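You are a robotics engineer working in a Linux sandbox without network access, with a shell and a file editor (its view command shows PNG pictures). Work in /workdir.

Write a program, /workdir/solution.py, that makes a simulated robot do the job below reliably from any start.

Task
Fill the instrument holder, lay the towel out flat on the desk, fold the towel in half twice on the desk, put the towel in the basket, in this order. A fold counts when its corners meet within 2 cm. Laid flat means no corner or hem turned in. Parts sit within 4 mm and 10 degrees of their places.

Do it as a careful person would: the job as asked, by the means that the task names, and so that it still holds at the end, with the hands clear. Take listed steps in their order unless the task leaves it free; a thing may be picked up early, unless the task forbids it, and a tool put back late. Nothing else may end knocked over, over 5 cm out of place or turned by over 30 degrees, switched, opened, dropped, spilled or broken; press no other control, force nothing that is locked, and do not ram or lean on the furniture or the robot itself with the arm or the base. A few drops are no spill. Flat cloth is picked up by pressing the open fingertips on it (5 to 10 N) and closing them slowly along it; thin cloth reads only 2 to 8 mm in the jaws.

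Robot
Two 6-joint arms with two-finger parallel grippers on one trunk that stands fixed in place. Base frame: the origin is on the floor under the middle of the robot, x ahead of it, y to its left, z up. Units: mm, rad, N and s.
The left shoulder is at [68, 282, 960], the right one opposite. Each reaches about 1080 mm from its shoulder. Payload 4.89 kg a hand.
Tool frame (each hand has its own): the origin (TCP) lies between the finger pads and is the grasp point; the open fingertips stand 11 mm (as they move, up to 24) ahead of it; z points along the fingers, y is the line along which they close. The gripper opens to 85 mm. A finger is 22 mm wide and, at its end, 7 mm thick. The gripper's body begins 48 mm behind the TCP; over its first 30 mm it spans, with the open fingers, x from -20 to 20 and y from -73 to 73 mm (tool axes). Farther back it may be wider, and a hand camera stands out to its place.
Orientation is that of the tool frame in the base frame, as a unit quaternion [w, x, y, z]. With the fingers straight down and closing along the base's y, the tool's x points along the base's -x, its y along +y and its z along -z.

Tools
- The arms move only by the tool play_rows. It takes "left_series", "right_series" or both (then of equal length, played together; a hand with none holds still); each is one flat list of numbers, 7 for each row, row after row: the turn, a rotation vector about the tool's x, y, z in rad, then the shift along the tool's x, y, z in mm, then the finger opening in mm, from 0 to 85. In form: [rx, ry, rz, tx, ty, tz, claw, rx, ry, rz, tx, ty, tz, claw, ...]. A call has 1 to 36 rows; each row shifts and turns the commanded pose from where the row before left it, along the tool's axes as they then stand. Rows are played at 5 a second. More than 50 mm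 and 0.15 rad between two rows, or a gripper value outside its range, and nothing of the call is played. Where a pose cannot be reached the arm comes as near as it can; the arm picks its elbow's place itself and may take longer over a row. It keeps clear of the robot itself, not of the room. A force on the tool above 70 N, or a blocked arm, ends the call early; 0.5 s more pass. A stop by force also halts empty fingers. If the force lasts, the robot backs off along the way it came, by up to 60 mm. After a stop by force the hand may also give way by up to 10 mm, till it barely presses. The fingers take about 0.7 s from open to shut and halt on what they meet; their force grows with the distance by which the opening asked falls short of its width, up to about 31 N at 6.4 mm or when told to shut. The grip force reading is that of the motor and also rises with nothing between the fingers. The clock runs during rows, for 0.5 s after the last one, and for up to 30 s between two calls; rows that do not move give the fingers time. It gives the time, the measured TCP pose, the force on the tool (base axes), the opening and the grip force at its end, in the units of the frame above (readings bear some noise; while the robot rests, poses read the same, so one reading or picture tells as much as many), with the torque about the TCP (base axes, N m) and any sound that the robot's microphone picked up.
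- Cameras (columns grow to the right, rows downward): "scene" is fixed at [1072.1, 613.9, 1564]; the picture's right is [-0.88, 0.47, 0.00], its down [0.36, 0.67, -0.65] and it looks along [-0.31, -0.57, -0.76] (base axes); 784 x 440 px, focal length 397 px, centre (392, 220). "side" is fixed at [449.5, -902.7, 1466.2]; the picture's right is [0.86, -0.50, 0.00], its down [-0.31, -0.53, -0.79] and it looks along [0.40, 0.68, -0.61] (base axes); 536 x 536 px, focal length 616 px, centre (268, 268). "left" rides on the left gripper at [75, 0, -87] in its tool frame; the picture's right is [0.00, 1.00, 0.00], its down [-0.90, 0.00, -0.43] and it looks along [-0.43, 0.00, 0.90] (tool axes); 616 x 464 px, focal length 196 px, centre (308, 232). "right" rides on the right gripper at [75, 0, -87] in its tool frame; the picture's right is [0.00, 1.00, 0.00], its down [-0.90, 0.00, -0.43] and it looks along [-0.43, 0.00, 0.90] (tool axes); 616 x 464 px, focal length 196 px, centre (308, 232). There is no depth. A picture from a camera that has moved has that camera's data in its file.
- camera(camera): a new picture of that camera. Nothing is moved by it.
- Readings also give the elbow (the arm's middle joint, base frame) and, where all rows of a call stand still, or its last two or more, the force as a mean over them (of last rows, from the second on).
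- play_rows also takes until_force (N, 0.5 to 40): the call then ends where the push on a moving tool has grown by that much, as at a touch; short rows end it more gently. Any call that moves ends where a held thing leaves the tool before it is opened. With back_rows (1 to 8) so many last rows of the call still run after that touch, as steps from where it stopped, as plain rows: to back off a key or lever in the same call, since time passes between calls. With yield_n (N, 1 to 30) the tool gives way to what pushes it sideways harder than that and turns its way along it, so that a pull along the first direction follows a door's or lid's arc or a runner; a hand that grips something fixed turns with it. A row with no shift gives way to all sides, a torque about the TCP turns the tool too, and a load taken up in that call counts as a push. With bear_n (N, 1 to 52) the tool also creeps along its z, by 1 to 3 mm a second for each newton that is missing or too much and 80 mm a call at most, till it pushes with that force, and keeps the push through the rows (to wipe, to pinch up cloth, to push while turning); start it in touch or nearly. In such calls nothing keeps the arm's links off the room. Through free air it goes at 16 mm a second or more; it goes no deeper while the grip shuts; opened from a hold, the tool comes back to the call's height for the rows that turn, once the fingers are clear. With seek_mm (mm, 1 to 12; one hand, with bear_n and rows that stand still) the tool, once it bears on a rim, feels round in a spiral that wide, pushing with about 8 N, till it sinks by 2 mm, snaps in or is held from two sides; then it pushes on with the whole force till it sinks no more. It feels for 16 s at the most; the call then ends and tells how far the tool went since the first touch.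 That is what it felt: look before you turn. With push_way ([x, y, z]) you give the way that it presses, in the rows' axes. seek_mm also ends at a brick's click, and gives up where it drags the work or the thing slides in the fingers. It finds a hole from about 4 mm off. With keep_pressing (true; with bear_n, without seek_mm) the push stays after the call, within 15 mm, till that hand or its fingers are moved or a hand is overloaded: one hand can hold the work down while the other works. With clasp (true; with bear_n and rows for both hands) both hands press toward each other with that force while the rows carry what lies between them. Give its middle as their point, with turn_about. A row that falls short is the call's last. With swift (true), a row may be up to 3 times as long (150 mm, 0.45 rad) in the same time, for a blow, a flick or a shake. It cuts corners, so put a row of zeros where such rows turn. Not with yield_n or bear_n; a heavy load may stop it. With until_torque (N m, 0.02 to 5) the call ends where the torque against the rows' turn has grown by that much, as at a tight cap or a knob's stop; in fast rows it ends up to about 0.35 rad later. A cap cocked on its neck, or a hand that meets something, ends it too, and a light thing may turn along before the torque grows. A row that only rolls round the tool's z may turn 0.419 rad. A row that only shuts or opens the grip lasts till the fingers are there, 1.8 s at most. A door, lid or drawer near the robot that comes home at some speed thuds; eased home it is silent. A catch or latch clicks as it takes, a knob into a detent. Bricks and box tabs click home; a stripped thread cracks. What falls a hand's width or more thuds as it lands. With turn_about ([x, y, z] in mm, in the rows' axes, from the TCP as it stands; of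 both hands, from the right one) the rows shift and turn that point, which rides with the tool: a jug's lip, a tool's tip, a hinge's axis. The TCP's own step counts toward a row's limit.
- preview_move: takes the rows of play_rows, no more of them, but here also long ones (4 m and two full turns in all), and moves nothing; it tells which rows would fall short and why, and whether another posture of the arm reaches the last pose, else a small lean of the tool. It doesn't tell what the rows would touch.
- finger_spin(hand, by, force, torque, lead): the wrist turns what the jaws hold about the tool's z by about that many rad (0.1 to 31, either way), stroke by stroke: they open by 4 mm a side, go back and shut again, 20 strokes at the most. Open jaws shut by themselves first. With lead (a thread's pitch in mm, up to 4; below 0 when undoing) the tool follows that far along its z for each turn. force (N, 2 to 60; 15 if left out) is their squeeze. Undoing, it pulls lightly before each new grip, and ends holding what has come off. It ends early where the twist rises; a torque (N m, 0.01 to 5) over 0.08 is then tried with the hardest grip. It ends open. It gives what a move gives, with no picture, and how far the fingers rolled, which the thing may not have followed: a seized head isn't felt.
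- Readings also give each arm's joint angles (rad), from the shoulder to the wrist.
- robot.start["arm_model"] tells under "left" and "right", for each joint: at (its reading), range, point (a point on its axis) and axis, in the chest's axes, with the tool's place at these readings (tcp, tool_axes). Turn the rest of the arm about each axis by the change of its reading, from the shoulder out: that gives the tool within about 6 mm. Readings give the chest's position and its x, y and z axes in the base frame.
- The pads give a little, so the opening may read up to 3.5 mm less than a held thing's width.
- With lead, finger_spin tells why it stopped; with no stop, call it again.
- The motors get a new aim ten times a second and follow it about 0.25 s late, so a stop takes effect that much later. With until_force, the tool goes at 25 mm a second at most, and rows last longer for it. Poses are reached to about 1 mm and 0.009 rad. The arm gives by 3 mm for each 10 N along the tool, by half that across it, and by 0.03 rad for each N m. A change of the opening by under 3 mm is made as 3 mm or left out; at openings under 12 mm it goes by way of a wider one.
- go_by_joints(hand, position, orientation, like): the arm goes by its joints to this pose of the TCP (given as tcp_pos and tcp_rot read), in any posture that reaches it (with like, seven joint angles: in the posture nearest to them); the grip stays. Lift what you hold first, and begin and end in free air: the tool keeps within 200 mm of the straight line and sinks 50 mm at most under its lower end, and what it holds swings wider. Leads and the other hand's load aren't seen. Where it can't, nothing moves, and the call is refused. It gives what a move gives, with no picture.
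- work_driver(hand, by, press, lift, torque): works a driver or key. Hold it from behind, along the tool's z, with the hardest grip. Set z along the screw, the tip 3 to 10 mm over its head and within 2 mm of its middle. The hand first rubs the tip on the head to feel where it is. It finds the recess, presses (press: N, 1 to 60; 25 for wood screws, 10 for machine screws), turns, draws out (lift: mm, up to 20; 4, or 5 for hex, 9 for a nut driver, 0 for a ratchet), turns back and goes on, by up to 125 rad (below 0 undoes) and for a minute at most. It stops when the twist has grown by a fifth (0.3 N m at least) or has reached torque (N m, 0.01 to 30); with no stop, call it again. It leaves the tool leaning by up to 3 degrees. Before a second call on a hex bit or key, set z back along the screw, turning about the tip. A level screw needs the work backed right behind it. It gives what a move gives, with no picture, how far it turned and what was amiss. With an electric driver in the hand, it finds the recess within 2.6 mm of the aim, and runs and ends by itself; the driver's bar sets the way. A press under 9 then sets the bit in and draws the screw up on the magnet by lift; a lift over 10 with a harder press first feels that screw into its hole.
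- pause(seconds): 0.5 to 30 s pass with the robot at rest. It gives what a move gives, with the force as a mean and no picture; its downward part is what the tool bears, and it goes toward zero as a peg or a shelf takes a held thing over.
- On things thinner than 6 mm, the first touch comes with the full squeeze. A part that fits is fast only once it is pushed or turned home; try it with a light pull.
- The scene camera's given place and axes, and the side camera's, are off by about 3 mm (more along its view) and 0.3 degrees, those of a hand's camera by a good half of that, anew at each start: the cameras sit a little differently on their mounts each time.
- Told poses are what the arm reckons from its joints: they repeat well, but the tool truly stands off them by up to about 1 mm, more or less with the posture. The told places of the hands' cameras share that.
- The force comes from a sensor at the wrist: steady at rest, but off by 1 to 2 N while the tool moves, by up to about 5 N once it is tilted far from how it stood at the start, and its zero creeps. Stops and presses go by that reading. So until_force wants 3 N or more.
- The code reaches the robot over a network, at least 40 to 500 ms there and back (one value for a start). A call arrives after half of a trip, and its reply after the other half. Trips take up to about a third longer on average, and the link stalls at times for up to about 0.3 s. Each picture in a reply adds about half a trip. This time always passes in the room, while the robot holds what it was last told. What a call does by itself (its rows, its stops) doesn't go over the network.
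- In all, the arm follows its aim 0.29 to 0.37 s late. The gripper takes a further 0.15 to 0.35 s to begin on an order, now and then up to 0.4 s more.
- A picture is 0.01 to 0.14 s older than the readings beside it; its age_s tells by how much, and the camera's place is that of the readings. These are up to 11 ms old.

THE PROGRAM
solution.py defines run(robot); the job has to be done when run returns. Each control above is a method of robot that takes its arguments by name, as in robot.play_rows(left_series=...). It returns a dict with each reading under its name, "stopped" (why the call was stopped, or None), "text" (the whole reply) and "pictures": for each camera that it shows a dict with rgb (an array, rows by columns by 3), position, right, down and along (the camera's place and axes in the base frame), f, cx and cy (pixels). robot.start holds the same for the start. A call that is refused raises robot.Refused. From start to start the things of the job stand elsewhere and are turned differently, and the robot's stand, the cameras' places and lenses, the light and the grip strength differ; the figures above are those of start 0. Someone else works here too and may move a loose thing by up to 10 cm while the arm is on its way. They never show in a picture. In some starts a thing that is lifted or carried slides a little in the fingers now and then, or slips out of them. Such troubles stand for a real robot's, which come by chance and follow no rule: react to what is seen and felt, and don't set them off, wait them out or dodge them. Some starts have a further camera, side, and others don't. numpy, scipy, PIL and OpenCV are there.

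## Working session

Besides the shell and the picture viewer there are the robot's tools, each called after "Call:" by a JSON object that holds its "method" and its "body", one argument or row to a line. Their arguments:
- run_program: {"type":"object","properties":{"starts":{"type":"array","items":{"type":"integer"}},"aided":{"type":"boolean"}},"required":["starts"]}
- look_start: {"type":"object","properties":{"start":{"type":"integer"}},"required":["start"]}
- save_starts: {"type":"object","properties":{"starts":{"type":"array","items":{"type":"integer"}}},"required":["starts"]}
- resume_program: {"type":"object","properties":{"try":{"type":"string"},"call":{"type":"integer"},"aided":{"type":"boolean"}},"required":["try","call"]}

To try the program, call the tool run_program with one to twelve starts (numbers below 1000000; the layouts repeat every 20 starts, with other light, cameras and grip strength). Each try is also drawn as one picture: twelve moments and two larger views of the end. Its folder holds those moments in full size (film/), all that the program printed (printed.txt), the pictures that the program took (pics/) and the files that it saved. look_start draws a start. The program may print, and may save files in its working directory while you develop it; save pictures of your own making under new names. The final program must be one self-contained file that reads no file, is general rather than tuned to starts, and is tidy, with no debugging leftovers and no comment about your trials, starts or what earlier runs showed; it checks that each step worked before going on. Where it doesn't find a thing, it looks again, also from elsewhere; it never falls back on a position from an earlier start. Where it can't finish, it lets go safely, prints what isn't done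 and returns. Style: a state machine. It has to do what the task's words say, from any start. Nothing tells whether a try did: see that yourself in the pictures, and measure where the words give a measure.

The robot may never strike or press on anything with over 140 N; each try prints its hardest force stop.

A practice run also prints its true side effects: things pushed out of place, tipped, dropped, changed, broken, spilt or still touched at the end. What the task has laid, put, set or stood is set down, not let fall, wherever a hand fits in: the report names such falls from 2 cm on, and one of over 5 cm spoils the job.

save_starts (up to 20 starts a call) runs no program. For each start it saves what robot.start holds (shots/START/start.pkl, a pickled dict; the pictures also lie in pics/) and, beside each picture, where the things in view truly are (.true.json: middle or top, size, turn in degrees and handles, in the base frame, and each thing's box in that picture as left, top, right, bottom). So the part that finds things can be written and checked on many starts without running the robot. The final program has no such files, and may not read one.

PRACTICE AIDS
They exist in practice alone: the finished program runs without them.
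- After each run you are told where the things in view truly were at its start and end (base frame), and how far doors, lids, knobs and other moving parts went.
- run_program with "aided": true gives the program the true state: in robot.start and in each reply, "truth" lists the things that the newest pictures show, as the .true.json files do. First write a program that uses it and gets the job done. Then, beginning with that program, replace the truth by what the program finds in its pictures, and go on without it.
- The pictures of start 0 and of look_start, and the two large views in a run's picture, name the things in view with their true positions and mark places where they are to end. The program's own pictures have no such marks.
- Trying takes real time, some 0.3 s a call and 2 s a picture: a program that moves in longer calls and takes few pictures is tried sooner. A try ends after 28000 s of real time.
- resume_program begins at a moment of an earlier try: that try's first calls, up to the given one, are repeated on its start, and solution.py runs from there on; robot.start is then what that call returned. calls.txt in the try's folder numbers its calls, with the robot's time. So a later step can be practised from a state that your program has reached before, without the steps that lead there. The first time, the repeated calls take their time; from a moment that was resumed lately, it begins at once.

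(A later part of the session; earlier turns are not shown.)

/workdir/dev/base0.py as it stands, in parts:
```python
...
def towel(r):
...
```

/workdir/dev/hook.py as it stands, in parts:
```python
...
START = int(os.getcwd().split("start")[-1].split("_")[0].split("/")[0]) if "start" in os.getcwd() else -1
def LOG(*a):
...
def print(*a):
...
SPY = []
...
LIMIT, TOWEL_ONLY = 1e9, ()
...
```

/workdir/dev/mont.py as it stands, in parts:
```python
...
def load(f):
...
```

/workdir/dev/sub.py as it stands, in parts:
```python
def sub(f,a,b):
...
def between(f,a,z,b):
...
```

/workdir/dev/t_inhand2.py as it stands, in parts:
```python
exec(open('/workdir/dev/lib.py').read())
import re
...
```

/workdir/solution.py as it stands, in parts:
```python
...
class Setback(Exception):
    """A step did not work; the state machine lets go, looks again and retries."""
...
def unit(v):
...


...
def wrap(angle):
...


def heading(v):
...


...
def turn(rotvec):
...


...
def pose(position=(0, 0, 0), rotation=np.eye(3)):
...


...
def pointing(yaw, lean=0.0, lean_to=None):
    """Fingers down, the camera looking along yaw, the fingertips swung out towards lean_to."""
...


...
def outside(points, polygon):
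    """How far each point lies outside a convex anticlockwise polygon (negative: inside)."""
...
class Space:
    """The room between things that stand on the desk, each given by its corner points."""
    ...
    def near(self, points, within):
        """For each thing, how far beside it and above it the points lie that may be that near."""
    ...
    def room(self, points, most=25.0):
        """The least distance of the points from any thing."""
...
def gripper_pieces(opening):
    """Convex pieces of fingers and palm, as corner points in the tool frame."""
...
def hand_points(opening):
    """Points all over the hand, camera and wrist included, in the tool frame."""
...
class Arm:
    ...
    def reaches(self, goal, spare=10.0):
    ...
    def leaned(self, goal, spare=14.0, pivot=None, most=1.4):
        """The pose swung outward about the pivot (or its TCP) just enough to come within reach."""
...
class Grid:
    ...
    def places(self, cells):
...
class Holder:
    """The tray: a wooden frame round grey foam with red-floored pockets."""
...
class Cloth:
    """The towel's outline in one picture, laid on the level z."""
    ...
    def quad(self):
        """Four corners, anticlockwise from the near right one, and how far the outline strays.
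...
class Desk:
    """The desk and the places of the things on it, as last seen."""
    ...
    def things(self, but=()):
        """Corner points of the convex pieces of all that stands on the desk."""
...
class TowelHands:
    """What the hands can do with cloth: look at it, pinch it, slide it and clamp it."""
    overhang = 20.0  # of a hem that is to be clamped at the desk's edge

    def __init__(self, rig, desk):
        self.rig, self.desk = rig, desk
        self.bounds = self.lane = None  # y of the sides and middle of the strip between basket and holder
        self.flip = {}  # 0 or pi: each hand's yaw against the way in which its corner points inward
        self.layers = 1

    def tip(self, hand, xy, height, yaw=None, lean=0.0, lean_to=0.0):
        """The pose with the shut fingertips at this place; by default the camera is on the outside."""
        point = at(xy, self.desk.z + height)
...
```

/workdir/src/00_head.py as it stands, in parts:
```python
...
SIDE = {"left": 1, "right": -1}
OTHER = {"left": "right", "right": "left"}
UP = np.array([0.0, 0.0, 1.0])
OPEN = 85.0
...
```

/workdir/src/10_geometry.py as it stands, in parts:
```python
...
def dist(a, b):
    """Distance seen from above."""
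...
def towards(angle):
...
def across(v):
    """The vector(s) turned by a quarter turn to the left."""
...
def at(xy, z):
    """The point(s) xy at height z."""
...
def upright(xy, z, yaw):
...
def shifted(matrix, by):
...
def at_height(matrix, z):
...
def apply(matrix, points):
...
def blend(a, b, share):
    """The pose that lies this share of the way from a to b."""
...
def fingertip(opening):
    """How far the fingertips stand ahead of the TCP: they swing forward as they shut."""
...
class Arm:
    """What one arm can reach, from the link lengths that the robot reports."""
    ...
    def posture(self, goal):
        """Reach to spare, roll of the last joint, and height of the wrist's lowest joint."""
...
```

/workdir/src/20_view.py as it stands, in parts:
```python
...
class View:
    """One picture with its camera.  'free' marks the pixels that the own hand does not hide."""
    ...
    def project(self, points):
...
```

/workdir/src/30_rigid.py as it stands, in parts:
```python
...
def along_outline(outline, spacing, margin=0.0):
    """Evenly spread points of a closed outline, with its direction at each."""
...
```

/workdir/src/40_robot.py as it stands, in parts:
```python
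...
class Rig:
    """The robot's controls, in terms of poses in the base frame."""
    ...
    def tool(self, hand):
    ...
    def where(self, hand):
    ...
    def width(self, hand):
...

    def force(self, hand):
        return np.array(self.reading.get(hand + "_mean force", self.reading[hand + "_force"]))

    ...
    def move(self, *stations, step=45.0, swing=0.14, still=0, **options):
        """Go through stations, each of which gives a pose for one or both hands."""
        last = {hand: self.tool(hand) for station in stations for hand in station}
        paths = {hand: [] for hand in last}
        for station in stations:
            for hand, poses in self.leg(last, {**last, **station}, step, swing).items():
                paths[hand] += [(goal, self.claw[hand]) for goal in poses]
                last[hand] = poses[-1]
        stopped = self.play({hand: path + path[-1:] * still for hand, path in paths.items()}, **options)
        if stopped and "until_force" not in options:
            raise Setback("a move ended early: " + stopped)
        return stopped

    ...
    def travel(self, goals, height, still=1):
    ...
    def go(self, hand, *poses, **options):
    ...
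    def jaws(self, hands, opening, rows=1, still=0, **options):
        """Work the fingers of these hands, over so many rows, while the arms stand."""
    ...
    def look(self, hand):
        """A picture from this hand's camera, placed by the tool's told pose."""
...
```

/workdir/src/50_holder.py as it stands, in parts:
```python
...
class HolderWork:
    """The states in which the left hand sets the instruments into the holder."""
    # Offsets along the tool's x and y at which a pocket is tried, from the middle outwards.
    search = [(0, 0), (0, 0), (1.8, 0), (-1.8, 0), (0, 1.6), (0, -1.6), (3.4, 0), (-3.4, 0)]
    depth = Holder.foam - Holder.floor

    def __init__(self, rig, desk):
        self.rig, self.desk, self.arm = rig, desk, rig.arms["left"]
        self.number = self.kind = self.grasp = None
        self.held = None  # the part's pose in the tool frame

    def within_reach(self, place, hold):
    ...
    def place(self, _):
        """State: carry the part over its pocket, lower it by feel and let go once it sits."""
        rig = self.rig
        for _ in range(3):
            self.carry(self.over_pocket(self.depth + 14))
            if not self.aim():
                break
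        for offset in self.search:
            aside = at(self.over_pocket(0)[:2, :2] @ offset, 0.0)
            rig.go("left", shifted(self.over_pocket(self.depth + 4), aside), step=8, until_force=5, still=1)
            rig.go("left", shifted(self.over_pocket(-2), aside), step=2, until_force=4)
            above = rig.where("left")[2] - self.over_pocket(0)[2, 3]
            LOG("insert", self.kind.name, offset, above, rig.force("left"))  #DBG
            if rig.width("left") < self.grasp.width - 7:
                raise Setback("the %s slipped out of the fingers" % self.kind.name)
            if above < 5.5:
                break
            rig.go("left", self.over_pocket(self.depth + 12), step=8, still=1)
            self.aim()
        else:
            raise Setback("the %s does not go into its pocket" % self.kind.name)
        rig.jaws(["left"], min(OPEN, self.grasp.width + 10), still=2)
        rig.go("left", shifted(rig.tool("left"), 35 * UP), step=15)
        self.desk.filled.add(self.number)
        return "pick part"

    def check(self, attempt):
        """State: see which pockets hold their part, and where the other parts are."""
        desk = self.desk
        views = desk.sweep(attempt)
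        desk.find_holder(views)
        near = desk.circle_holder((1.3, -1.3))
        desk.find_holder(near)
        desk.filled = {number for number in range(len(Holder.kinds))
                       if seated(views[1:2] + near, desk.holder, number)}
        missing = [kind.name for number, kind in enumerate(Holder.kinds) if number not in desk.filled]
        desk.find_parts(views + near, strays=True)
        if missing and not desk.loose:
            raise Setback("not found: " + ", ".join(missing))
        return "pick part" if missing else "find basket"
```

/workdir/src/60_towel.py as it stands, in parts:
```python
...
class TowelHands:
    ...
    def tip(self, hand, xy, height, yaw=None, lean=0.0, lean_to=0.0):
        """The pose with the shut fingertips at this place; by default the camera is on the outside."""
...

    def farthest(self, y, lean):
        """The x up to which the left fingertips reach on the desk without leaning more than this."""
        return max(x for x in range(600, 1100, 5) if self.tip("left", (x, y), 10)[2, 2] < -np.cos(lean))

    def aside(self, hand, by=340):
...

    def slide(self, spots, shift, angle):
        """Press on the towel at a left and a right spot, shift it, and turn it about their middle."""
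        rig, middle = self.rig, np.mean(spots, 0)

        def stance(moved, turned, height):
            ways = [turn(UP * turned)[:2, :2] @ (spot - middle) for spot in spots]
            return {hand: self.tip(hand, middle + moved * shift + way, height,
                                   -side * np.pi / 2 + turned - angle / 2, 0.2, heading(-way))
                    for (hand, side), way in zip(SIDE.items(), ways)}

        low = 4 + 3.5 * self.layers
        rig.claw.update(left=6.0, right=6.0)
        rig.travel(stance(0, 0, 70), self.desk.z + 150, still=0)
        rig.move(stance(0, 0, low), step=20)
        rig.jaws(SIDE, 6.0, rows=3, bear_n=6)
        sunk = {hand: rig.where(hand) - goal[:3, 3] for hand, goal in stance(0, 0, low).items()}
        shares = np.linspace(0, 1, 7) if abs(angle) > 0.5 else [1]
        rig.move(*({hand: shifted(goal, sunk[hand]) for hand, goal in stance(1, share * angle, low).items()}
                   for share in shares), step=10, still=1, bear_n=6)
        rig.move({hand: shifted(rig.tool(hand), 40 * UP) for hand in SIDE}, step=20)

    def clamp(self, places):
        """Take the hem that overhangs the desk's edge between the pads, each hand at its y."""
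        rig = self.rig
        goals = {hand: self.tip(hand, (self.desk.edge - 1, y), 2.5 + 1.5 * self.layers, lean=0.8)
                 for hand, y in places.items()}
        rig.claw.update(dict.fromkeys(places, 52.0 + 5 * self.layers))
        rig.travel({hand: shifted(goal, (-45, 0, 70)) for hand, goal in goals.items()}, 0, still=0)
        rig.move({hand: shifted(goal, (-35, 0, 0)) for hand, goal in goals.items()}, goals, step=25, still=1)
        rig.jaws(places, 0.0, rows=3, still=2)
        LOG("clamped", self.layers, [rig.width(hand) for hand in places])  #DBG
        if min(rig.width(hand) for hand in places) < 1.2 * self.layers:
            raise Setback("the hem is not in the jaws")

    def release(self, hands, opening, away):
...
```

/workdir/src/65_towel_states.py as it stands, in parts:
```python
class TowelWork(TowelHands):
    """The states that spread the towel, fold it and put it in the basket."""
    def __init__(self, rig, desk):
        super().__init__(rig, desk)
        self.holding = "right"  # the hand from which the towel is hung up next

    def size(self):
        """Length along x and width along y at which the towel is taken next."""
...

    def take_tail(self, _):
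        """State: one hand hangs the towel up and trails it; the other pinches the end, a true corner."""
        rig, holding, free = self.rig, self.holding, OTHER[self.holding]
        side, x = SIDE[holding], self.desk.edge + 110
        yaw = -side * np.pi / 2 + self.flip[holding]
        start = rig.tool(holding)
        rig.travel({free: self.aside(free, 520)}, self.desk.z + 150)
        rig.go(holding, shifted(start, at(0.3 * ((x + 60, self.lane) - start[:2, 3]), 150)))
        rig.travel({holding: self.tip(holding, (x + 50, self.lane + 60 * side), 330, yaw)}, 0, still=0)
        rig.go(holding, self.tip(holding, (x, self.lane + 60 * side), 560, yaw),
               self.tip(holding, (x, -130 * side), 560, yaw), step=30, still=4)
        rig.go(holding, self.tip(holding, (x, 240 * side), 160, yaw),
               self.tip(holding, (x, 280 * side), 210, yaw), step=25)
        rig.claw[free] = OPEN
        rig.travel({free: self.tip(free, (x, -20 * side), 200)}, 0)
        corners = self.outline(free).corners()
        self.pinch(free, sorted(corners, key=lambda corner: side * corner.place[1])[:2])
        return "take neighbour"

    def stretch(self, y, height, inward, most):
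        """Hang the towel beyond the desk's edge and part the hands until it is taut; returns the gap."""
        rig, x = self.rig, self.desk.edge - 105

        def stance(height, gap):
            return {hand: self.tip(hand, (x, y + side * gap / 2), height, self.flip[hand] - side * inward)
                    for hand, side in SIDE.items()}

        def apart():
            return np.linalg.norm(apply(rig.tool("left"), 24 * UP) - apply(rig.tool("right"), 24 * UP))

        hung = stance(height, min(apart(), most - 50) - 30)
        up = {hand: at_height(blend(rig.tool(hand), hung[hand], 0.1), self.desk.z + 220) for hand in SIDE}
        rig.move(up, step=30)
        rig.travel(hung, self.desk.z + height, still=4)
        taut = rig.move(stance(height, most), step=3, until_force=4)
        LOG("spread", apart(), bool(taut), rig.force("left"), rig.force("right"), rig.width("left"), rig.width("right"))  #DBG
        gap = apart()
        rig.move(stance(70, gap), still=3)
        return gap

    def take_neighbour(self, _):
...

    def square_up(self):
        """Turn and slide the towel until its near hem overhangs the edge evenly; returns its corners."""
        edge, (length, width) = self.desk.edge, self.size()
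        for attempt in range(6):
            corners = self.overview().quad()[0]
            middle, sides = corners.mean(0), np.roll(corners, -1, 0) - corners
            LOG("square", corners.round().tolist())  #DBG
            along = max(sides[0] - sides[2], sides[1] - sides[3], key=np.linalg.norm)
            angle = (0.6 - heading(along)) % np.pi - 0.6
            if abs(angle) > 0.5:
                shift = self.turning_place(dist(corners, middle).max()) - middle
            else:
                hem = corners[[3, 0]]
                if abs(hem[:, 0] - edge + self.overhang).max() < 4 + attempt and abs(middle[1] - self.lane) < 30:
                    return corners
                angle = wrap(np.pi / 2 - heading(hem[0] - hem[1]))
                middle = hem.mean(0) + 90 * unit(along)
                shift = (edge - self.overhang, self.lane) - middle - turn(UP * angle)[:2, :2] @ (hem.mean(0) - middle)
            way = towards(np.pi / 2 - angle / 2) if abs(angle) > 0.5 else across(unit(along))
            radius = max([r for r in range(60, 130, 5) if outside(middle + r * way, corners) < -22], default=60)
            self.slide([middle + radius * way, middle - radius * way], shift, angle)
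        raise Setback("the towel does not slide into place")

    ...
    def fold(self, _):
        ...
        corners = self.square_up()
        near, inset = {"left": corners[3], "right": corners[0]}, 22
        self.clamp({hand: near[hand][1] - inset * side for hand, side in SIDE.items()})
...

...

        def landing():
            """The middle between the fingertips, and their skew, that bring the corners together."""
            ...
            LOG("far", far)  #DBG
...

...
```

```bash
cd /workdir/dev; cat sub.py; cat > /tmp/ed.py <<'E'
import sys; sys.path.insert(0,'/workdir/dev')
from sub import *
sub('50_holder.py','(3.4, 0), (-3.4, 0)]','(3.4, 0), (-3.4, 0), (0, 0)]')
sub('50_holder.py','''        for offset in self.search:
''','''        rim = self.depth  # a part that has slid down in the fingers meets rim and floor sooner
        for offset in self.search:
''')
sub('50_holder.py','''            if above < 5.5:
                break
''','''            if above < max(9.5, rim - 8):
                break
            rim = max(rim, above)
''')
sub('40_robot.py','''        if stopped and "until_force" not in options:''','''        if stopped and ("until_force" not in options or "left the tool" in stopped):''')
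sub('40_robot.py','''    def force(self, hand):''','''    def holds(self, hand):
        return self.claw[hand] == 0 and self.width(hand) > 1

    def force(self, hand):''')

sub('60_towel.py','''    def farthest(self''','''    def pair(self, xy, gap, height, inward=np.pi / 2, lean=0.0, skew=0.0):
        """Poses of the hands side by side, with the middle between their fingertips at xy."""
        return {hand: self.tip(hand, xy + side * gap / 2 * across(towards(skew)), height,
                               self.flip[hand] + skew - side * inward, lean) for hand, side in SIDE.items()}

    def fingers(self, hand):
        return apply(self.rig.tool(hand), fingertip(0) * UP)

    def farthest(self''')
between('60_towel.py','    def slide(self','    def slide(self','''    def stretch(self, xy, height, inward, most):
        """Hang the towel up between the hands and part them until it is taut; returns their gap."""
        rig = self.rig
        gap = np.linalg.norm(self.fingers("left") - self.fingers("right"))
        hung = self.pair(xy, min(gap, most - 50) - 30, height, inward)
        rig.move({hand: at_height(blend(rig.tool(hand), hung[hand], 0.1), self.desk.z + 220)
                  for hand in SIDE}, step=30)
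        rig.travel(hung, self.desk.z + height, still=4)
        rig.move(self.pair(xy, most, height, inward), step=3, until_force=4)
        LOG("spread", dist(self.fingers("left"), self.fingers("right")), rig.force("left"), rig.force("right"), rig.width("left"), rig.width("right"))  #DBG
        return dist(self.fingers("left"), self.fingers("right"))

    def hang(self, hand, y, twist=0.0):
        """Free the other hand, and lift the towel until it hangs from this one."""
        rig, free, side, x = self.rig, OTHER[hand], SIDE[hand], self.desk.edge + 110
        if rig.holds(free):
            left, right = (max(self.fingers(one)[1], self.bounds[0] + 40) for one in SIDE)
            rig.travel(self.pair((x - 40, (left + right) / 2), max(0.8 * (left - right), 200), 30),
                       self.desk.z + 120)
            self.release([free], 40, (0, 0, 70))
        rig.claw[free] = OPEN
        rig.travel({free: self.aside(free, 520)}, self.desk.z + 150)
        yaw, start = -side * np.pi / 2 + self.flip[hand] + twist, rig.tool(hand)
        rig.go(hand, shifted(start, at(0.3 * ((x + 60, self.lane) - start[:2, 3]), 150)))
        rig.travel({hand: self.tip(hand, (x + 50, self.lane + 60 * side), 330, yaw)}, 0, still=0)
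        rig.go(hand, self.tip(hand, (x, self.lane + 60 * side), 560, yaw), self.tip(hand, (x, y), 560, yaw),
               step=30, still=4)

''')
sub('60_towel.py','''        if min(rig.width(hand) for hand in places) < 1.2 * self.layers:''','''        self.flip = dict.fromkeys(SIDE, 0.0)
        if min(rig.width(hand) for hand in places) < 1.2 * self.layers:''')
E
cat sub.py >/dev/null
```

```text
def sub(f,a,b):
    f='/workdir/'+f; s=open(f).read(); assert s.count(a)==1,(f,a,s.count(a)); open(f,'w').write(s.replace(a,b))
def between(f,a,z,b):
    f='/workdir/'+f; s=open(f).read(); assert s.count(a)==1,(f,a,s.count(a)); i=s.index(a); j=s.index(z,i+1) if z else len(s); open(f,'w').write(s[:i]+b+s[j:])
```

```bash
cd /workdir; cp -r src dev/src_018; cat > /tmp/ed.py <<'E'
import sys; sys.path.insert(0,'/workdir/dev')
from sub import *
sub('src/50_holder.py','(3.4, 0), (-3.4, 0)]','(3.4, 0), (-3.4, 0), (0, 0)]')
sub('src/50_holder.py','''        for offset in self.search:
''','''        rim = self.depth  # a part that has slid down in the fingers meets rim and floor sooner
        for offset in self.search:
''')
sub('src/50_holder.py','''            if above < 5.5:
                break
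''','''            if above < max(9.5, rim - 8):
                break
            rim = max(rim, above)
''')
sub('src/50_holder.py','''    def check(self, attempt):''','''    def let_go(self, _):
        """State: set down what the hand holds, and lift the hand clear."""
        rig = self.rig
        if rig.holds("left"):
            rig.go("left", at_height(rig.tool("left"), self.desk.z + 15), step=5, until_force=5)
        rig.jaws(["left"], min(OPEN, rig.width("left") + 14), still=2)
        rig.go("left", at_height(rig.tool("left"), max(rig.where("left")[2], self.desk.z + 160)))
        return "check holder"

    def check(self, attempt):''')
sub('src/40_robot.py','''        if stopped and "until_force" not in options:''','''        if stopped and ("until_force" not in options or "left the tool" in stopped):''')
sub('src/40_robot.py','''    def force(self, hand):
        return np.array(self.reading.get(hand + "_mean force", self.reading[hand + "_force"]))
''','''    def holds(self, hand):
        return self.claw[hand] == 0 and self.width(hand) > 1

    def force(self, hand):  #DBG
        return np.array(self.reading.get(hand + "_mean force", self.reading[hand + "_force"]))  #DBG
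''')
E
python3 /tmp/ed.py
cat > src/60_towel.py <<'E'
# --------------------------------------------------------------------- handling the towel

class TowelHands:
    """What the hands can do with cloth: look at it, pinch, hang, stretch, slide and clamp it."""
    overhang = 20.0  # of a hem that is to be clamped at the desk's edge

    def __init__(self, rig, desk):
        self.rig, self.desk = rig, desk
        self.bounds = self.lane = None  # y of the sides and middle of the strip between basket and holder
        self.flip = dict.fromkeys(SIDE, 0.0)  # each hand's yaw against the inward way of its corner
        self.missed = []  # where pinches found no cloth
        self.layers = 1

    def tip(self, hand, xy, height, yaw=None, lean=0.0, lean_to=0.0):
        """The pose with the shut fingertips at this place; by default the camera is on the outside."""
        point = at(xy, self.desk.z + height)
        way = pointing(-SIDE[hand] * np.pi / 2 if yaw is None else yaw, lean, lean_to)
        return self.rig.arms[hand].leaned(pose(point, way) @ pose(-fingertip(0) * UP), 8, pivot=point)

    def bearing(self, hand, xy, height, inward=np.pi / 2, lean=0.0):
        """The like pose for a hand whose cloth is to run this far inward of straight ahead."""
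        return self.tip(hand, xy, height, self.flip[hand] - SIDE[hand] * inward, lean)

    def pair(self, xy, gap, height, inward=np.pi / 2, lean=0.0, skew=0.0):
        """Such poses for both hands, side by side, with the middle between them at xy."""
        return {hand: self.bearing(hand, xy + side * gap / 2 * across(towards(skew)), height,
                                   inward - side * skew, lean) for hand, side in SIDE.items()}

    def fingers(self, hand):
        return apply(self.rig.tool(hand), fingertip(0) * UP)

    def gap(self):
        return np.linalg.norm(self.fingers("left") - self.fingers("right"))

    def farthest(self, y, lean):
        """The x up to which the left fingertips reach on the desk without leaning more than this."""
        return max(x for x in range(400, 1100, 5) if self.tip("left", (x, y), 10)[2, 2] < -np.cos(lean))

    def aside(self, hand, by=340):
        y = np.clip(self.lane + by * SIDE[hand], -500, 400)
        return self.tip(hand, (self.desk.edge + 90, y), 240)

    def outline(self, hand):
        other = self.rig.tool(OTHER[hand])
        fingers = [apply(other, piece) for piece in gripper_pieces(5) if other[2, 3] < self.desk.z + 250]
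        return Cloth(self.rig.look(hand), self.desk.z + 1 + 3 * self.layers, self.desk.things() + fingers)

    def overview(self):
        """The towel's whole outline from above; looks from elsewhere if part of it is out of view."""
        middle, cloth = np.array([self.desk.edge + 140 + 85 / self.layers, self.lane]), None
        self.rig.claw["right"] = OPEN
        for height in (255, 300, 360):
            above = self.tip("right", middle + (0, 30), height)
            self.rig.travel({"left": self.aside("left"), "right": above}, self.desk.z + 150)
            try:
                cloth = self.outline("right")
            except Setback:
                continue
            if cloth.sure.mean() > 0.9:
                break
            middle = np.clip(cloth.middle, (700, -400), (850, 50))
        if cloth is None:
            raise Setback("the towel is not on the desk")
        return cloth

    def corners_at(self, hand, xy):
        """The towel's corners as this hand sees them from close above a place."""
        self.rig.claw[hand] = OPEN
        self.rig.travel({hand: self.tip(hand, xy, 195)}, self.desk.z + 150)
        return self.outline(hand).corners()

    def pinch_poses(self, hand, corners):
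        """Poses for pinching across these corners where the open fingers have room on the desk."""
        arm, space, points = self.rig.arms[hand], Space(self.desk.things()), hand_points(54)
        for corner, flip in itertools.product(corners, (0.0, np.pi)):
            yaw = wrap(heading(corner.inward) + flip)
            misses = sum(dist(corner.place, place) < 40 for place in self.missed)
            goal = self.tip(hand, corner.place + (17 + 6 * misses) * corner.inward, 0, yaw)
            on_desk = apply(goal, [(0, -28, 20), (0, 28, 20)])[:, 0].min() > self.desk.edge - 4
            handy = arm.reaches(goal, 4) and goal[2, 2] < -0.85 and -2.7 < SIDE[hand] * yaw < 0.9
            if misses < 2 and on_desk and handy and space.room(apply(goal, points)) > 3:
                LOG("corner", hand, corner.place, corner.merit, np.degrees(heading(corner.inward)), flip)  #DBG
                yield goal, flip

    def pinch(self, hand, corners):
        """Press the open fingertips on the first corner that they can take, and shut them along it."""
        rig = self.rig
        goal, self.flip[hand] = next(self.pinch_poses(hand, corners), (None, 0.0))
        if goal is None:
            raise Setback("the %s hand cannot get at the towel" % hand)
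        rig.claw[hand] = 54.0
        rig.travel({hand: shifted(goal, 40 * UP)}, self.desk.z + 150)
        rig.go(hand, shifted(goal, -20 * UP), step=5, until_force=4)
        rig.jaws([hand], 0.0, rows=5, still=2, bear_n=6)
        LOG("pinched", hand, rig.width(hand), rig.where(hand))  #DBG
        self.missed = [] if rig.holds(hand) else self.missed + [goal[:3, 3]]
        if self.missed:
            raise Setback("the %s hand pinched no cloth" % hand)

    def hang(self, hand, y):
        """Free the other hand, and lift the towel until it hangs over the desk from this one."""
        rig, free, x = self.rig, OTHER[hand], self.desk.edge + 110
        if rig.holds(free):
            left, right = (max(self.fingers(one)[1], self.bounds[0] + 20) for one in SIDE)
            rig.travel(self.pair((x - 40, (left + right) / 2), max(0.8 * (left - right), 230), 25),
                       self.desk.z + 120)
            self.release([free], 40, (0, 0, 70))
        rig.travel({free: self.aside(free, 520)}, self.desk.z + 150)
        start, middle = rig.tool(hand), self.lane + 60 * SIDE[hand]
        rig.go(hand, shifted(start, at(0.3 * ((x + 60, self.lane) - start[:2, 3]), 150)))
        rig.travel({hand: self.bearing(hand, (x + 50, middle), 330)}, 0, still=0)
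        rig.go(hand, self.bearing(hand, (x, middle), 560), self.bearing(hand, (x, y), 560), step=30, still=4)

    def stretch(self, xy, height, inward, most):
        """Hang the towel up between the hands and part them until it is taut; returns their gap."""
        rig = self.rig
        hung = self.pair(xy, min(self.gap(), most - 40) - 30, height, inward)
        rig.move({hand: at_height(blend(rig.tool(hand), hung[hand], 0.1), self.desk.z + 220)
                  for hand in SIDE}, step=30)
        rig.travel(hung, self.desk.z + height, still=4)
        rig.move(self.pair(xy, most, height, inward), step=3, until_force=4)
        LOG("spread", self.gap(), rig.force("left"), rig.force("right"), rig.width("left"), rig.width("right"))  #DBG
        return self.gap()

    def slide(self, spots, shift, angle):
        """Press on the towel at a left and a right spot, shift it, and turn it about their middle."""
        rig, middle = self.rig, np.mean(spots, 0)

        def stance(moved, turned, height):
            ways = [turn(UP * turned)[:2, :2] @ (spot - middle) for spot in spots]
            return {hand: self.tip(hand, middle + moved * shift + way, height,
                                   -side * np.pi / 2 + turned - angle / 2, 0.2, heading(-way))
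                    for (hand, side), way in zip(SIDE.items(), ways)}

        low = 4 + 3.5 * self.layers
        rig.claw.update(left=6.0, right=6.0)
        rig.travel(stance(0, 0, 70), self.desk.z + 150, still=0)
        rig.move(stance(0, 0, low), step=20)
        rig.jaws(SIDE, 6.0, rows=3, bear_n=6)
        sunk = {hand: rig.where(hand) - goal[:3, 3] for hand, goal in stance(0, 0, low).items()}
        shares = np.linspace(0, 1, 7) if abs(angle) > 0.5 else [1]
        rig.move(*({hand: shifted(goal, sunk[hand]) for hand, goal in stance(1, share * angle, low).items()}
                   for share in shares), step=10, still=1, bear_n=6)
        rig.move({hand: shifted(rig.tool(hand), 40 * UP) for hand in SIDE}, step=20)

    def clamp(self, places):
        """Take the hem that overhangs the desk's edge between the pads, each hand at its y."""
        rig = self.rig
        goals = {hand: self.tip(hand, (self.desk.edge - 1, y), 2.5 + 1.5 * self.layers, lean=0.8)
                 for hand, y in places.items()}
        self.flip = dict.fromkeys(SIDE, 0.0)
        rig.claw.update(dict.fromkeys(places, 52.0 + 5 * self.layers))
        rig.travel({hand: shifted(goal, (-45, 0, 70)) for hand, goal in goals.items()}, 0, still=0)
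        rig.move({hand: shifted(goal, (-35, 0, 0)) for hand, goal in goals.items()}, goals, step=25, still=1)
        rig.jaws(places, 0.0, rows=3, still=2)
        LOG("clamped", self.layers, [rig.width(hand) for hand in places])  #DBG
        if min(rig.width(hand) for hand in places) < 1.2 * self.layers:
            raise Setback("the hem is not in the jaws")

    def release(self, hands, opening, away):
        self.rig.jaws(hands, opening, rows=2, still=2)
        self.rig.move({hand: shifted(self.rig.tool(hand), away) for hand in hands}, step=20)
E
python3 - <<'E'
import sys; sys.path.insert(0,'/workdir/dev')
from sub import *
f='src/65_towel_states.py'
sub(f,'''        self.holding = "right"  # the hand from which the towel is hung up next
''','''        self.holding = "right"  # the hand that keeps its corner while the other takes a new one
''')
between(f,'    def take_tail(','    def square_up(','''    def take_tail(self, _):
        """State: one hand hangs the towel up and trails it; the other pinches the end, a true corner."""
        holding, free = self.holding, OTHER[self.holding]
        side, x = SIDE[holding], self.desk.edge + 110
        self.hang(holding, -170 * side)
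        self.rig.go(holding, self.bearing(holding, (x, 240 * side), 160),
                    self.bearing(holding, (x, 280 * side), 210), step=25)
        corners = self.corners_at(free, (x, -20 * side))
        self.pinch(free, sorted(corners, key=lambda corner: side * corner.place[1])[:2])
        return "lay diagonal"

    def lay_diagonal(self, _):
        """State: stretched along a diagonal and laid down, the towel shows its other two corners."""
        rig, edge = self.rig, self.desk.edge
        y = min(self.bounds[1] - 165, -95)
        gap = self.stretch((edge + 90, y), 400, np.pi / 2, 535)
        fuller = max(SIDE, key=rig.width)
        if gap < 500 or rig.width(fuller) > 7:  # no clean pair of opposite corners
            self.holding = OTHER[fuller if rig.width(fuller) > 7 else self.holding]
            return "take tail"
        rig.move(self.pair((edge + 350, y), gap, 290), step=25, still=4)
        self.holding = HANG(self)  #DBG
        rig.move(self.pair((edge + 15, y), gap, 45), step=25, still=1)
        FLAPS(self, y, gap)  #DBG
        return "take neighbour"

    def take_neighbour(self, _):
        """State: one hand lets its corner go and takes the one that makes a short side with the other."""
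        rig, edge, holding, free = self.rig, self.desk.edge, self.holding, OTHER[self.holding]
        if free == "left":  # draw that corner within the left hand's reach
            rig.move(self.pair((edge - 45, -10), self.gap(), 45, skew=-0.27), step=20)
        kept, end = self.fingers(holding)[:2], self.fingers(free)[:2]
        expected = kept + 0.95 * Cloth.width * towards(heading(end - kept) + SIDE[holding])
        rig.go(free, self.bearing(free, (edge + 25, max(end[1] - 10, self.bounds[0] + 35)), 16), step=20)
        self.release([free], 40, (0, 0, 70))
        corners = self.corners_at(free, expected)
        LOG("neighbour", expected, [(c.place.round().tolist(), round(float(c.merit), 2), round(dist(c.place, kept))) for c in corners])  #DBG
        self.pinch(free, [one for one in corners if one.merit > 0.2 and dist(one.place, expected) < 90])
        return "lay flat"

    def lay_flat(self, _, inward=0.75 * np.pi):
        """State: hang the towel by a short side and draw it over the desk's edge, which combs it out."""
        edge = self.desk.edge
        gap = self.stretch((edge - 105, self.lane), 490, inward, Cloth.width)
        end = min(self.farthest(self.lane + gap / 2, 0.5), edge + Cloth.length - 22)
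        self.rig.move(self.pair((edge - 105, self.lane), gap, 70, inward), still=3)
        way = ((edge, 50), (end - 180, 50), (end - 120, 45), (end - 60, 32), (end, 14))
        self.rig.move(*(self.pair((x, self.lane), gap, height, inward) for x, height in way), step=25, still=2)
        self.release(SIDE, 28, (18, 0, 50))
        return "check flat"

    def turn_over(self, attempt):
        """State: clamp the near corners, which lie well, and lay the towel out anew from those."""
        corners = self.square_up()
        self.clamp({"left": corners[3, 1] - self.inset, "right": corners[0, 1] + self.inset})
        return self.lay_flat(attempt, inward=np.pi / 2)

    def check_flat(self, _):
        """State: slide the towel wholly onto the desk and see that it lies as a full rectangle."""
        edge = self.desk.edge
        for _ in range(4):
            cloth = self.overview()
            corners, missing, stray = cloth.quad()
            short = 2 * self.size() - dist(corners, np.roll(corners, -1, 0))
            flat = abs(short).max() < 16 and missing.max() < 12 and stray < 14
            LOG("flat?", corners.round().tolist(), short, missing, stray, cloth.area / Cloth.length / Cloth.width)  #DBG
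            if cloth.area < 0.65 * Cloth.length * Cloth.width:
                break
            if flat and corners[:, 0].min() > edge - 4:
                return "fold"
            if not flat and corners[:, 0].min() > edge - 18:
                if abs(short[3]) < 25 and missing[[0, 3]].max() < 14:
                    return "turn over"
                break
            far, along = corners[1:3].mean(0), unit(corners[1:3].sum(0) - corners[[0, 3]].sum(0))
            shift = np.clip(edge + Cloth.length + 8 - far[0], 8, 120)
            middle = far - along * max(far[0] + shift - self.farthest(self.lane + 115, 0.5), 40)
            self.slide([middle + 115 * side * across(along) for side in (1, -1)],
                       np.array([shift, self.lane - middle[1]]), -heading(along))
        raise Setback("the towel does not lie flat")

''')
between(f,'        near, inset = ','        def landing','''        near = {"left": corners[3], "right": corners[0]}
        self.clamp({hand: near[hand][1] - self.inset * side for hand, side in SIDE.items()})
        bite = {hand: edge - near[hand][0] for hand in SIDE}  # how far each corner lands beyond the fingers
        gap, y = self.gap(), corners[[0, 3], 1].mean()

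        def stance(xy, height, lean=0.0, skew=0.0):
            return self.pair(xy, gap, height, lean=lean, skew=skew)

''')
sub('src/60_towel.py','''    overhang = 20.0  # of a hem that is to be clamped at the desk's edge
''','''    overhang = 20.0  # of a hem that is to be clamped at the desk's edge
    inset = 22.0     # of the clamping fingers from the hem's ends
''')
s=open(f).read()
s+='''
    def recover(self, _):
        """State: lift the empty hands clear, and start afresh from any hold that is left."""
        rig, self.layers = self.rig, 1
        for hand in SIDE:
            if rig.holds(hand):
                self.holding = hand
            else:
                self.release([hand], max(rig.width(hand), 30), (0, 0, 60))
        return "take tail" if rig.holds(self.holding) else "find basket"

    def let_go(self, attempt):
        """Set the towel down on the desk if a hand holds it."""
        if self.recover(attempt) == "take tail":
            self.hang(self.holding, self.lane)
            self.rig.go(self.holding, self.bearing(self.holding, (self.desk.edge + 220, self.lane), 30), step=25)
            self.release([self.holding], 40, (0, 0, 120))
'''
open(f,'w').write(s)
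E
cat > src/90_main.py <<'E'
# -------------------------------------------------------------------- the state machine

class Job:
    """Runs the states in turn; a setback leads to a state that frees the hands and looks again."""

    def __init__(self, robot):
        rig = Rig(robot)
        robot.rig = self.rig = rig  #DBG
        self.troubles = (Setback, robot.Refused)
        self.desk = desk = Desk(rig)
        self.holder = holder = HolderWork(rig, desk)
        self.towel = towel = TowelWork(rig, desk)
        # name: (action, state after a setback, visits allowed)
        self.states = {
            "survey": (desk.survey, "survey", 4),
            "pick part": (holder.pick, "set part down", 24),
            "place part": (holder.place, "set part down", 16),
            "set part down": (holder.let_go, "set part down", 16),
            "check holder": (holder.check, "check holder", 12),
            "find basket": (towel.find_basket, "find basket", 12),
            "take corner": (towel.take_corner, "recover towel", 10),
            "take tail": (towel.take_tail, "recover towel", 20),
            "lay diagonal": (towel.lay_diagonal, "recover towel", 20),
            "take neighbour": (towel.take_neighbour, "recover towel", 16),
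            "lay flat": (towel.lay_flat, "recover towel", 10),
            "turn over": (towel.turn_over, "recover towel", 10),
            "check flat": (towel.check_flat, "recover towel", 20),
            "fold": (towel.fold, "recover towel", 12),
            "check fold": (towel.check_fold, "recover towel", 12),
            "put in basket": (towel.put_in_basket, "recover towel", 4),
            "check basket": (towel.check_basket, "recover towel", 4),
            "recover towel": (towel.recover, "recover towel", 24),
        }

    def run(self, state="survey"):
        visits = dict.fromkeys(self.states, 0)
        while state != "done":
            action, retreat, allowed = self.states[state]
            if self.rig.reading['clock'] > LIMIT: return  #DBG
            if visits[state] == allowed:
                return self.give_up(state)
            LOG("STATE", state, visits[state], self.rig.reading["clock"])  #DBG
            visits[state] += 1
            try:
                state = action(visits[state] - 1)
            except self.troubles as trouble:
                print("%s: %s" % (state, trouble))
                state = retreat
        print("Done: the holder is filled and the folded towel lies in the basket.")

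    def give_up(self, state):
        steps = ["fill the holder", "lay the towel flat and fold it twice", "put the towel in the basket"]
        done = 0 if len(self.desk.filled) < len(Holder.kinds) else 1 + (self.towel.layers == 4)
        try:
            (self.holder if self.towel.lane is None else self.towel).let_go(0)
        except self.troubles as trouble:
            print("letting go: %s" % trouble)
        print("Gave up at '%s'. Not done: %s." % (state, "; ".join(steps[done:])))


def run(robot):
    Job(robot).run()
E
cat >> dev/hook.py <<'E'
WRONG = ()
def HANG(w):
    w.rig.look("right")
    C = np.array(SPY[0].truth["towel"][0]["own_corners"]); tips = C[np.argsort(C[:, 2])[:2]]; tips = tips[np.argsort(-tips[:, 1])]
    keep = "left" if tips[0, 0] > tips[1, 0] else "right"
    LOG("hang", tips.tolist(), keep, "WRONG" * (START in WRONG))
    return OTHER[keep] if START in WRONG else keep
def FLAPS(w, y, gap):
    for h in SIDE: w.rig.look(h); LOG("flaps")
    back = {h: w.rig.tool(h) for h in SIDE}
    w.rig.move({h: w.tip(h, w.fingers(h), 45, 0.0) for h in SIDE}, still=1)
    for h in SIDE: w.rig.look(h); LOG("flaps")
    w.rig.move(back)
E
cat dev/build.py; cd dev; python3 build.py 'LIMIT, WRONG = 620, (22, 31, 34)'; python3 -m pyflakes ../solution.py 2>&1 | head
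```

```text
import sys,glob,pickle,re
"""build.py final | build.py tail.py"""
src='\n\n'.join(open(f).read() for f in sorted(glob.glob('/workdir/src/*.py')))
if sys.argv[1]=='final':
    src=''.join(l for l in src.splitlines(True) if '#DBG' not in l)
else:
    am=pickle.load(open('/workdir/shots/0/start.pkl','rb'))['arm_model']
    src+=open('/workdir/dev/hook.py').read()+'ARM_MODEL = %r\n'%(am,)
    for f in sys.argv[1:]: src+=open(f).read() if f.endswith('.py') else f+'\n'
compile(src,'s','exec'); open('/workdir/solution.py','w').write(src); print(len(src.splitlines()),'lines')
1801 lines
python3.13: No module named pyflakes
```

```bash
cd /workdir/dev; cat > t_mock.py <<'E'
exec(open('/workdir/dev/lib.py').read())
S=pickle.load(open('/workdir/shots/0/start.pkl','rb'))
GAPS=lambda:None
class Mock:
    class Refused(Exception): pass
    def __init__(s):
        s.start=S; s.T={}; s.w=dict.fromkeys(SIDE,85.); s.t=0; s.poly=None; s.lean={h:0 for h in SIDE}; s.arms={h:Arm(S,h) for h in SIDE}; s.roll={h:0 for h in SIDE}; s.near=1e9
        for h in SIDE:
            w,x,y,z=S[h+'_tcp_rot']; s.T[h]=pose(S[h+'_tcp_pos'],Rotation.from_quat([x,y,z,w]).as_matrix())
    def read(s):
        r={'stopped':None,'clock':s.t}
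        for h in SIDE:
            x,y,z,w=Rotation.from_matrix(s.T[h][:3,:3]).as_quat(); r.update({h+'_tcp_rot':[w,x,y,z],h+'_tcp_pos':s.T[h][:3,3].copy(),h+'_grip_width':s.w[h],h+'_force':[0,0,0]})
        return r
    def pause(s,seconds): return s.read()
    def play_rows(s,**k):
        R={h:np.reshape(k[h+'_series'],(-1,7)) for h in SIDE if h+'_series' in k}
        for i in range(len(next(iter(R.values())))):
            s.t+=.2
            for h in R:
                r=R[h][i]; assert np.linalg.norm(r[:3])<.15 and np.linalg.norm(r[3:6])<50,r
                s.T[h]=s.T[h]@pose(r[3:6],turn(r[:3])); s.w[h]=max(r[6],5)
                s.lean[h]=max(s.lean[h],np.arccos(min(1,-s.T[h][2,2]))); s.roll[h]=max(s.roll[h],abs(s.arms[h].posture(s.T[h])[1]))
            a,b=(apply(s.T[h],hand_points(s.w[h])[::3]) for h in SIDE); s.near=min(s.near,np.linalg.norm(a[:,None]-b,axis=2).min())
        s.t+=.8; return s.read()
    def camera(s,camera):
        T=s.T[camera]; p=dict(position=apply(T,[75,0,-87]),right=T[:3,:3]@[0,1,0],down=T[:3,:3]@unit([-.9,0,-.43]),along=T[:3,:3]@unit([-.43,0,.9]),f=196,cx=308,cy=232,rgb=np.zeros((464,616,3),np.uint8)+np.uint8([150,115,70]))
        poly=s.poly.pop(0) if len(s.poly)>1 else s.poly[0]
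        cv2.fillPoly(p['rgb'],[View(p).project(at(along_outline(np.array(poly,float),10)[0],744)).clip(-5000,5000).astype(np.int32)],(140,45,55)); return {'pictures':{camera:p}}
def rect(x0,x1,y0,y1,a=0):
    P=np.array([[x0,y0],[x1,y0],[x1,y1],[x0,y1]],float); return (P-P.mean(0))@turn(UP*a)[:2,:2].T+P.mean(0)
for yh,yb in ((1,-365),(200,-315)):
    m=Mock(); J=Job(m); w=J.towel; d=J.desk; d.edge=594.; d.holder=upright((880,yh+101),740,0); d.basket=upright((790,yb-105),740,0); d.find_basket=lambda v:None
    FLAPS=lambda *a:None; LOG=lambda *a:None
    def go(state,*polys):
        m.poly=list(polys) or [rect(700,900,-250,-100)]; t=m.t; m.lean={h:0 for h in SIDE}; m.roll=dict(m.lean); m.near=1e9
        try: n=J.states[state][0](0) if state in J.states else J.give_up('x')
        except Setback as e: n='SETBACK %s'%e
        print(state,'->',n,'%.0f s'%(m.t-t),'lean',np.array([*m.lean.values()]),'roll',np.array([*m.roll.values()]),'near %.0f'%m.near)
    go('find basket'); L=w.lane; go('take corner',rect(700,900,-250,-100,.3)); go('take tail',[(700,90),(630,0),(640,-200),(760,-200),(770,0)])
    for keep in SIDE:
        HANG=lambda w:keep; go('lay diagonal'); yl=w.fingers('left')[1]
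        go('take neighbour',[(610,yl),(610,yl-400),(858,yl-165)] if keep=='left' else [(480,-265),(763,-172),(620,245)])
        go('lay flat')
    go('check flat',rect(570,990,L-149,L+149,.05),rect(598,1048,L-149,L+149))
    go('turn over',rect(598,1048,L-149,L+149),rect(574,1024,L-149,L+149))
    go('fold',rect(598,1048,L-149,L+149),rect(574,1024,L-149,L+149),rect(650,880,L-149,L+149))
    go('check fold',rect(655,880,L-149,L+149))
    go('fold',rect(655,880,L-149,L+149),rect(610,908,L-112,L+112,.1),rect(574,872,L-112,L+112),rect(700,850,L-112,L+112))
    go('put in basket',rect(700,850,L-112,L+112),rect(640,865,L-75,L+75,.1),rect(574,799,L-75,L+75))
    go('check basket',rect(680,905,yb-180,yb-30)); w.rig.claw.update(left=0,right=0); go('give up')
E
python3 t_mock.py
```

```text
find basket -> take corner 5 s lean [0 0] roll [0.   0.25] near 475
take corner -> take tail 13 s lean [0. 0.] roll [1.37 2.59] near 176
take tail -> lay diagonal 29 s lean [0.  0.6] roll [1.65 2.58] near 144
lay diagonal -> take neighbour 20 s lean [0.32 0.14] roll [1.38 1.84] near 201
take neighbour -> lay flat 18 s lean [0. 0.] roll [0.   1.81] near 125
lay flat -> check flat 23 s lean [0.56 0.24] roll [2.03 0.76] near 58
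lay diagonal -> take tail 17 s lean [0.75 0.37] roll [2.02 1.55] near 83
take neighbour -> lay flat 22 s lean [0.12 0.  ] roll [1.77 1.88] near 116
lay flat -> check flat 23 s lean [0.56 0.12] roll [1.43 1.87] near 29
check flat -> fold 19 s lean [0.58 0.2 ] roll [1.37 1.67] near 137
turn over -> check flat 42 s lean [0.8 0.8] roll [1.37 1.7 ] near 69
fold -> check fold 36 s lean [0.8 0.8] roll [1.37 1.7 ] near 99
check fold -> fold 3 s lean [0.14 0.  ] roll [1.37 1.6 ] near 107
fold -> check fold 49 s lean [0.8 0.8] roll [2.   2.39] near 24
put in basket -> check basket 57 s lean [0.25 0.8 ] roll [1.94 2.35] near 24
check basket -> done 3 s lean [0.   0.45] roll [0.  1.9] near 416
Gave up at 'x'. Not done: fill the holder; lay the towel flat and fold it twice; put the towel in the basket.
give up -> None 25 s lean [0.  0.1] roll [1.65 1.74] near 246
find basket -> take corner 5 s lean [0 0] roll [0.   0.25] near 475
take corner -> take tail 13 s lean [0. 0.] roll [1.51 2.57] near 176
take tail -> lay diagonal 29 s lean [0.  0.6] roll [1.76 2.56] near 144
lay diagonal -> take neighbour 20 s lean [0.24 0.14] roll [1.45 1.71] near 201
take neighbour -> lay flat 18 s lean [0.   0.08] roll [0.   1.68] near 126
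lay flat -> check flat 23 s lean [0.54 0.34] roll [2.13 0.97] near 58
lay diagonal -> take tail 17 s lean [0.73 0.53] roll [2.11 1.66] near 83
take neighbour -> lay flat 22 s lean [0.12 0.  ] roll [1.77 1.88] near 116
lay flat -> check flat 23 s lean [0.54 0.32] roll [1.3  1.87] near 28
check flat -> fold 19 s lean [0.56 0.36] roll [1.51 1.56] near 137
turn over -> check flat 43 s lean [0.8 0.8] roll [1.51 1.54] near 69
fold -> check fold 35 s lean [0.8 0.8] roll [1.51 1.54] near 99
check fold -> fold 3 s lean [0. 0.] roll [1.51 1.49] near 99
fold -> check fold 49 s lean [0.8 0.8] roll [2.08 2.29] near 24
put in basket -> check basket 57 s lean [0.2 0.8] roll [2.03 2.23] near 24
check basket -> done 3 s lean [0.   0.45] roll [0.   1.81] near 457
Gave up at 'x'. Not done: fill the holder; lay the towel flat and fold it twice; put the towel in the basket.
give up -> None 25 s lean [0.  0.2] roll [1.76 1.67] near 280
```

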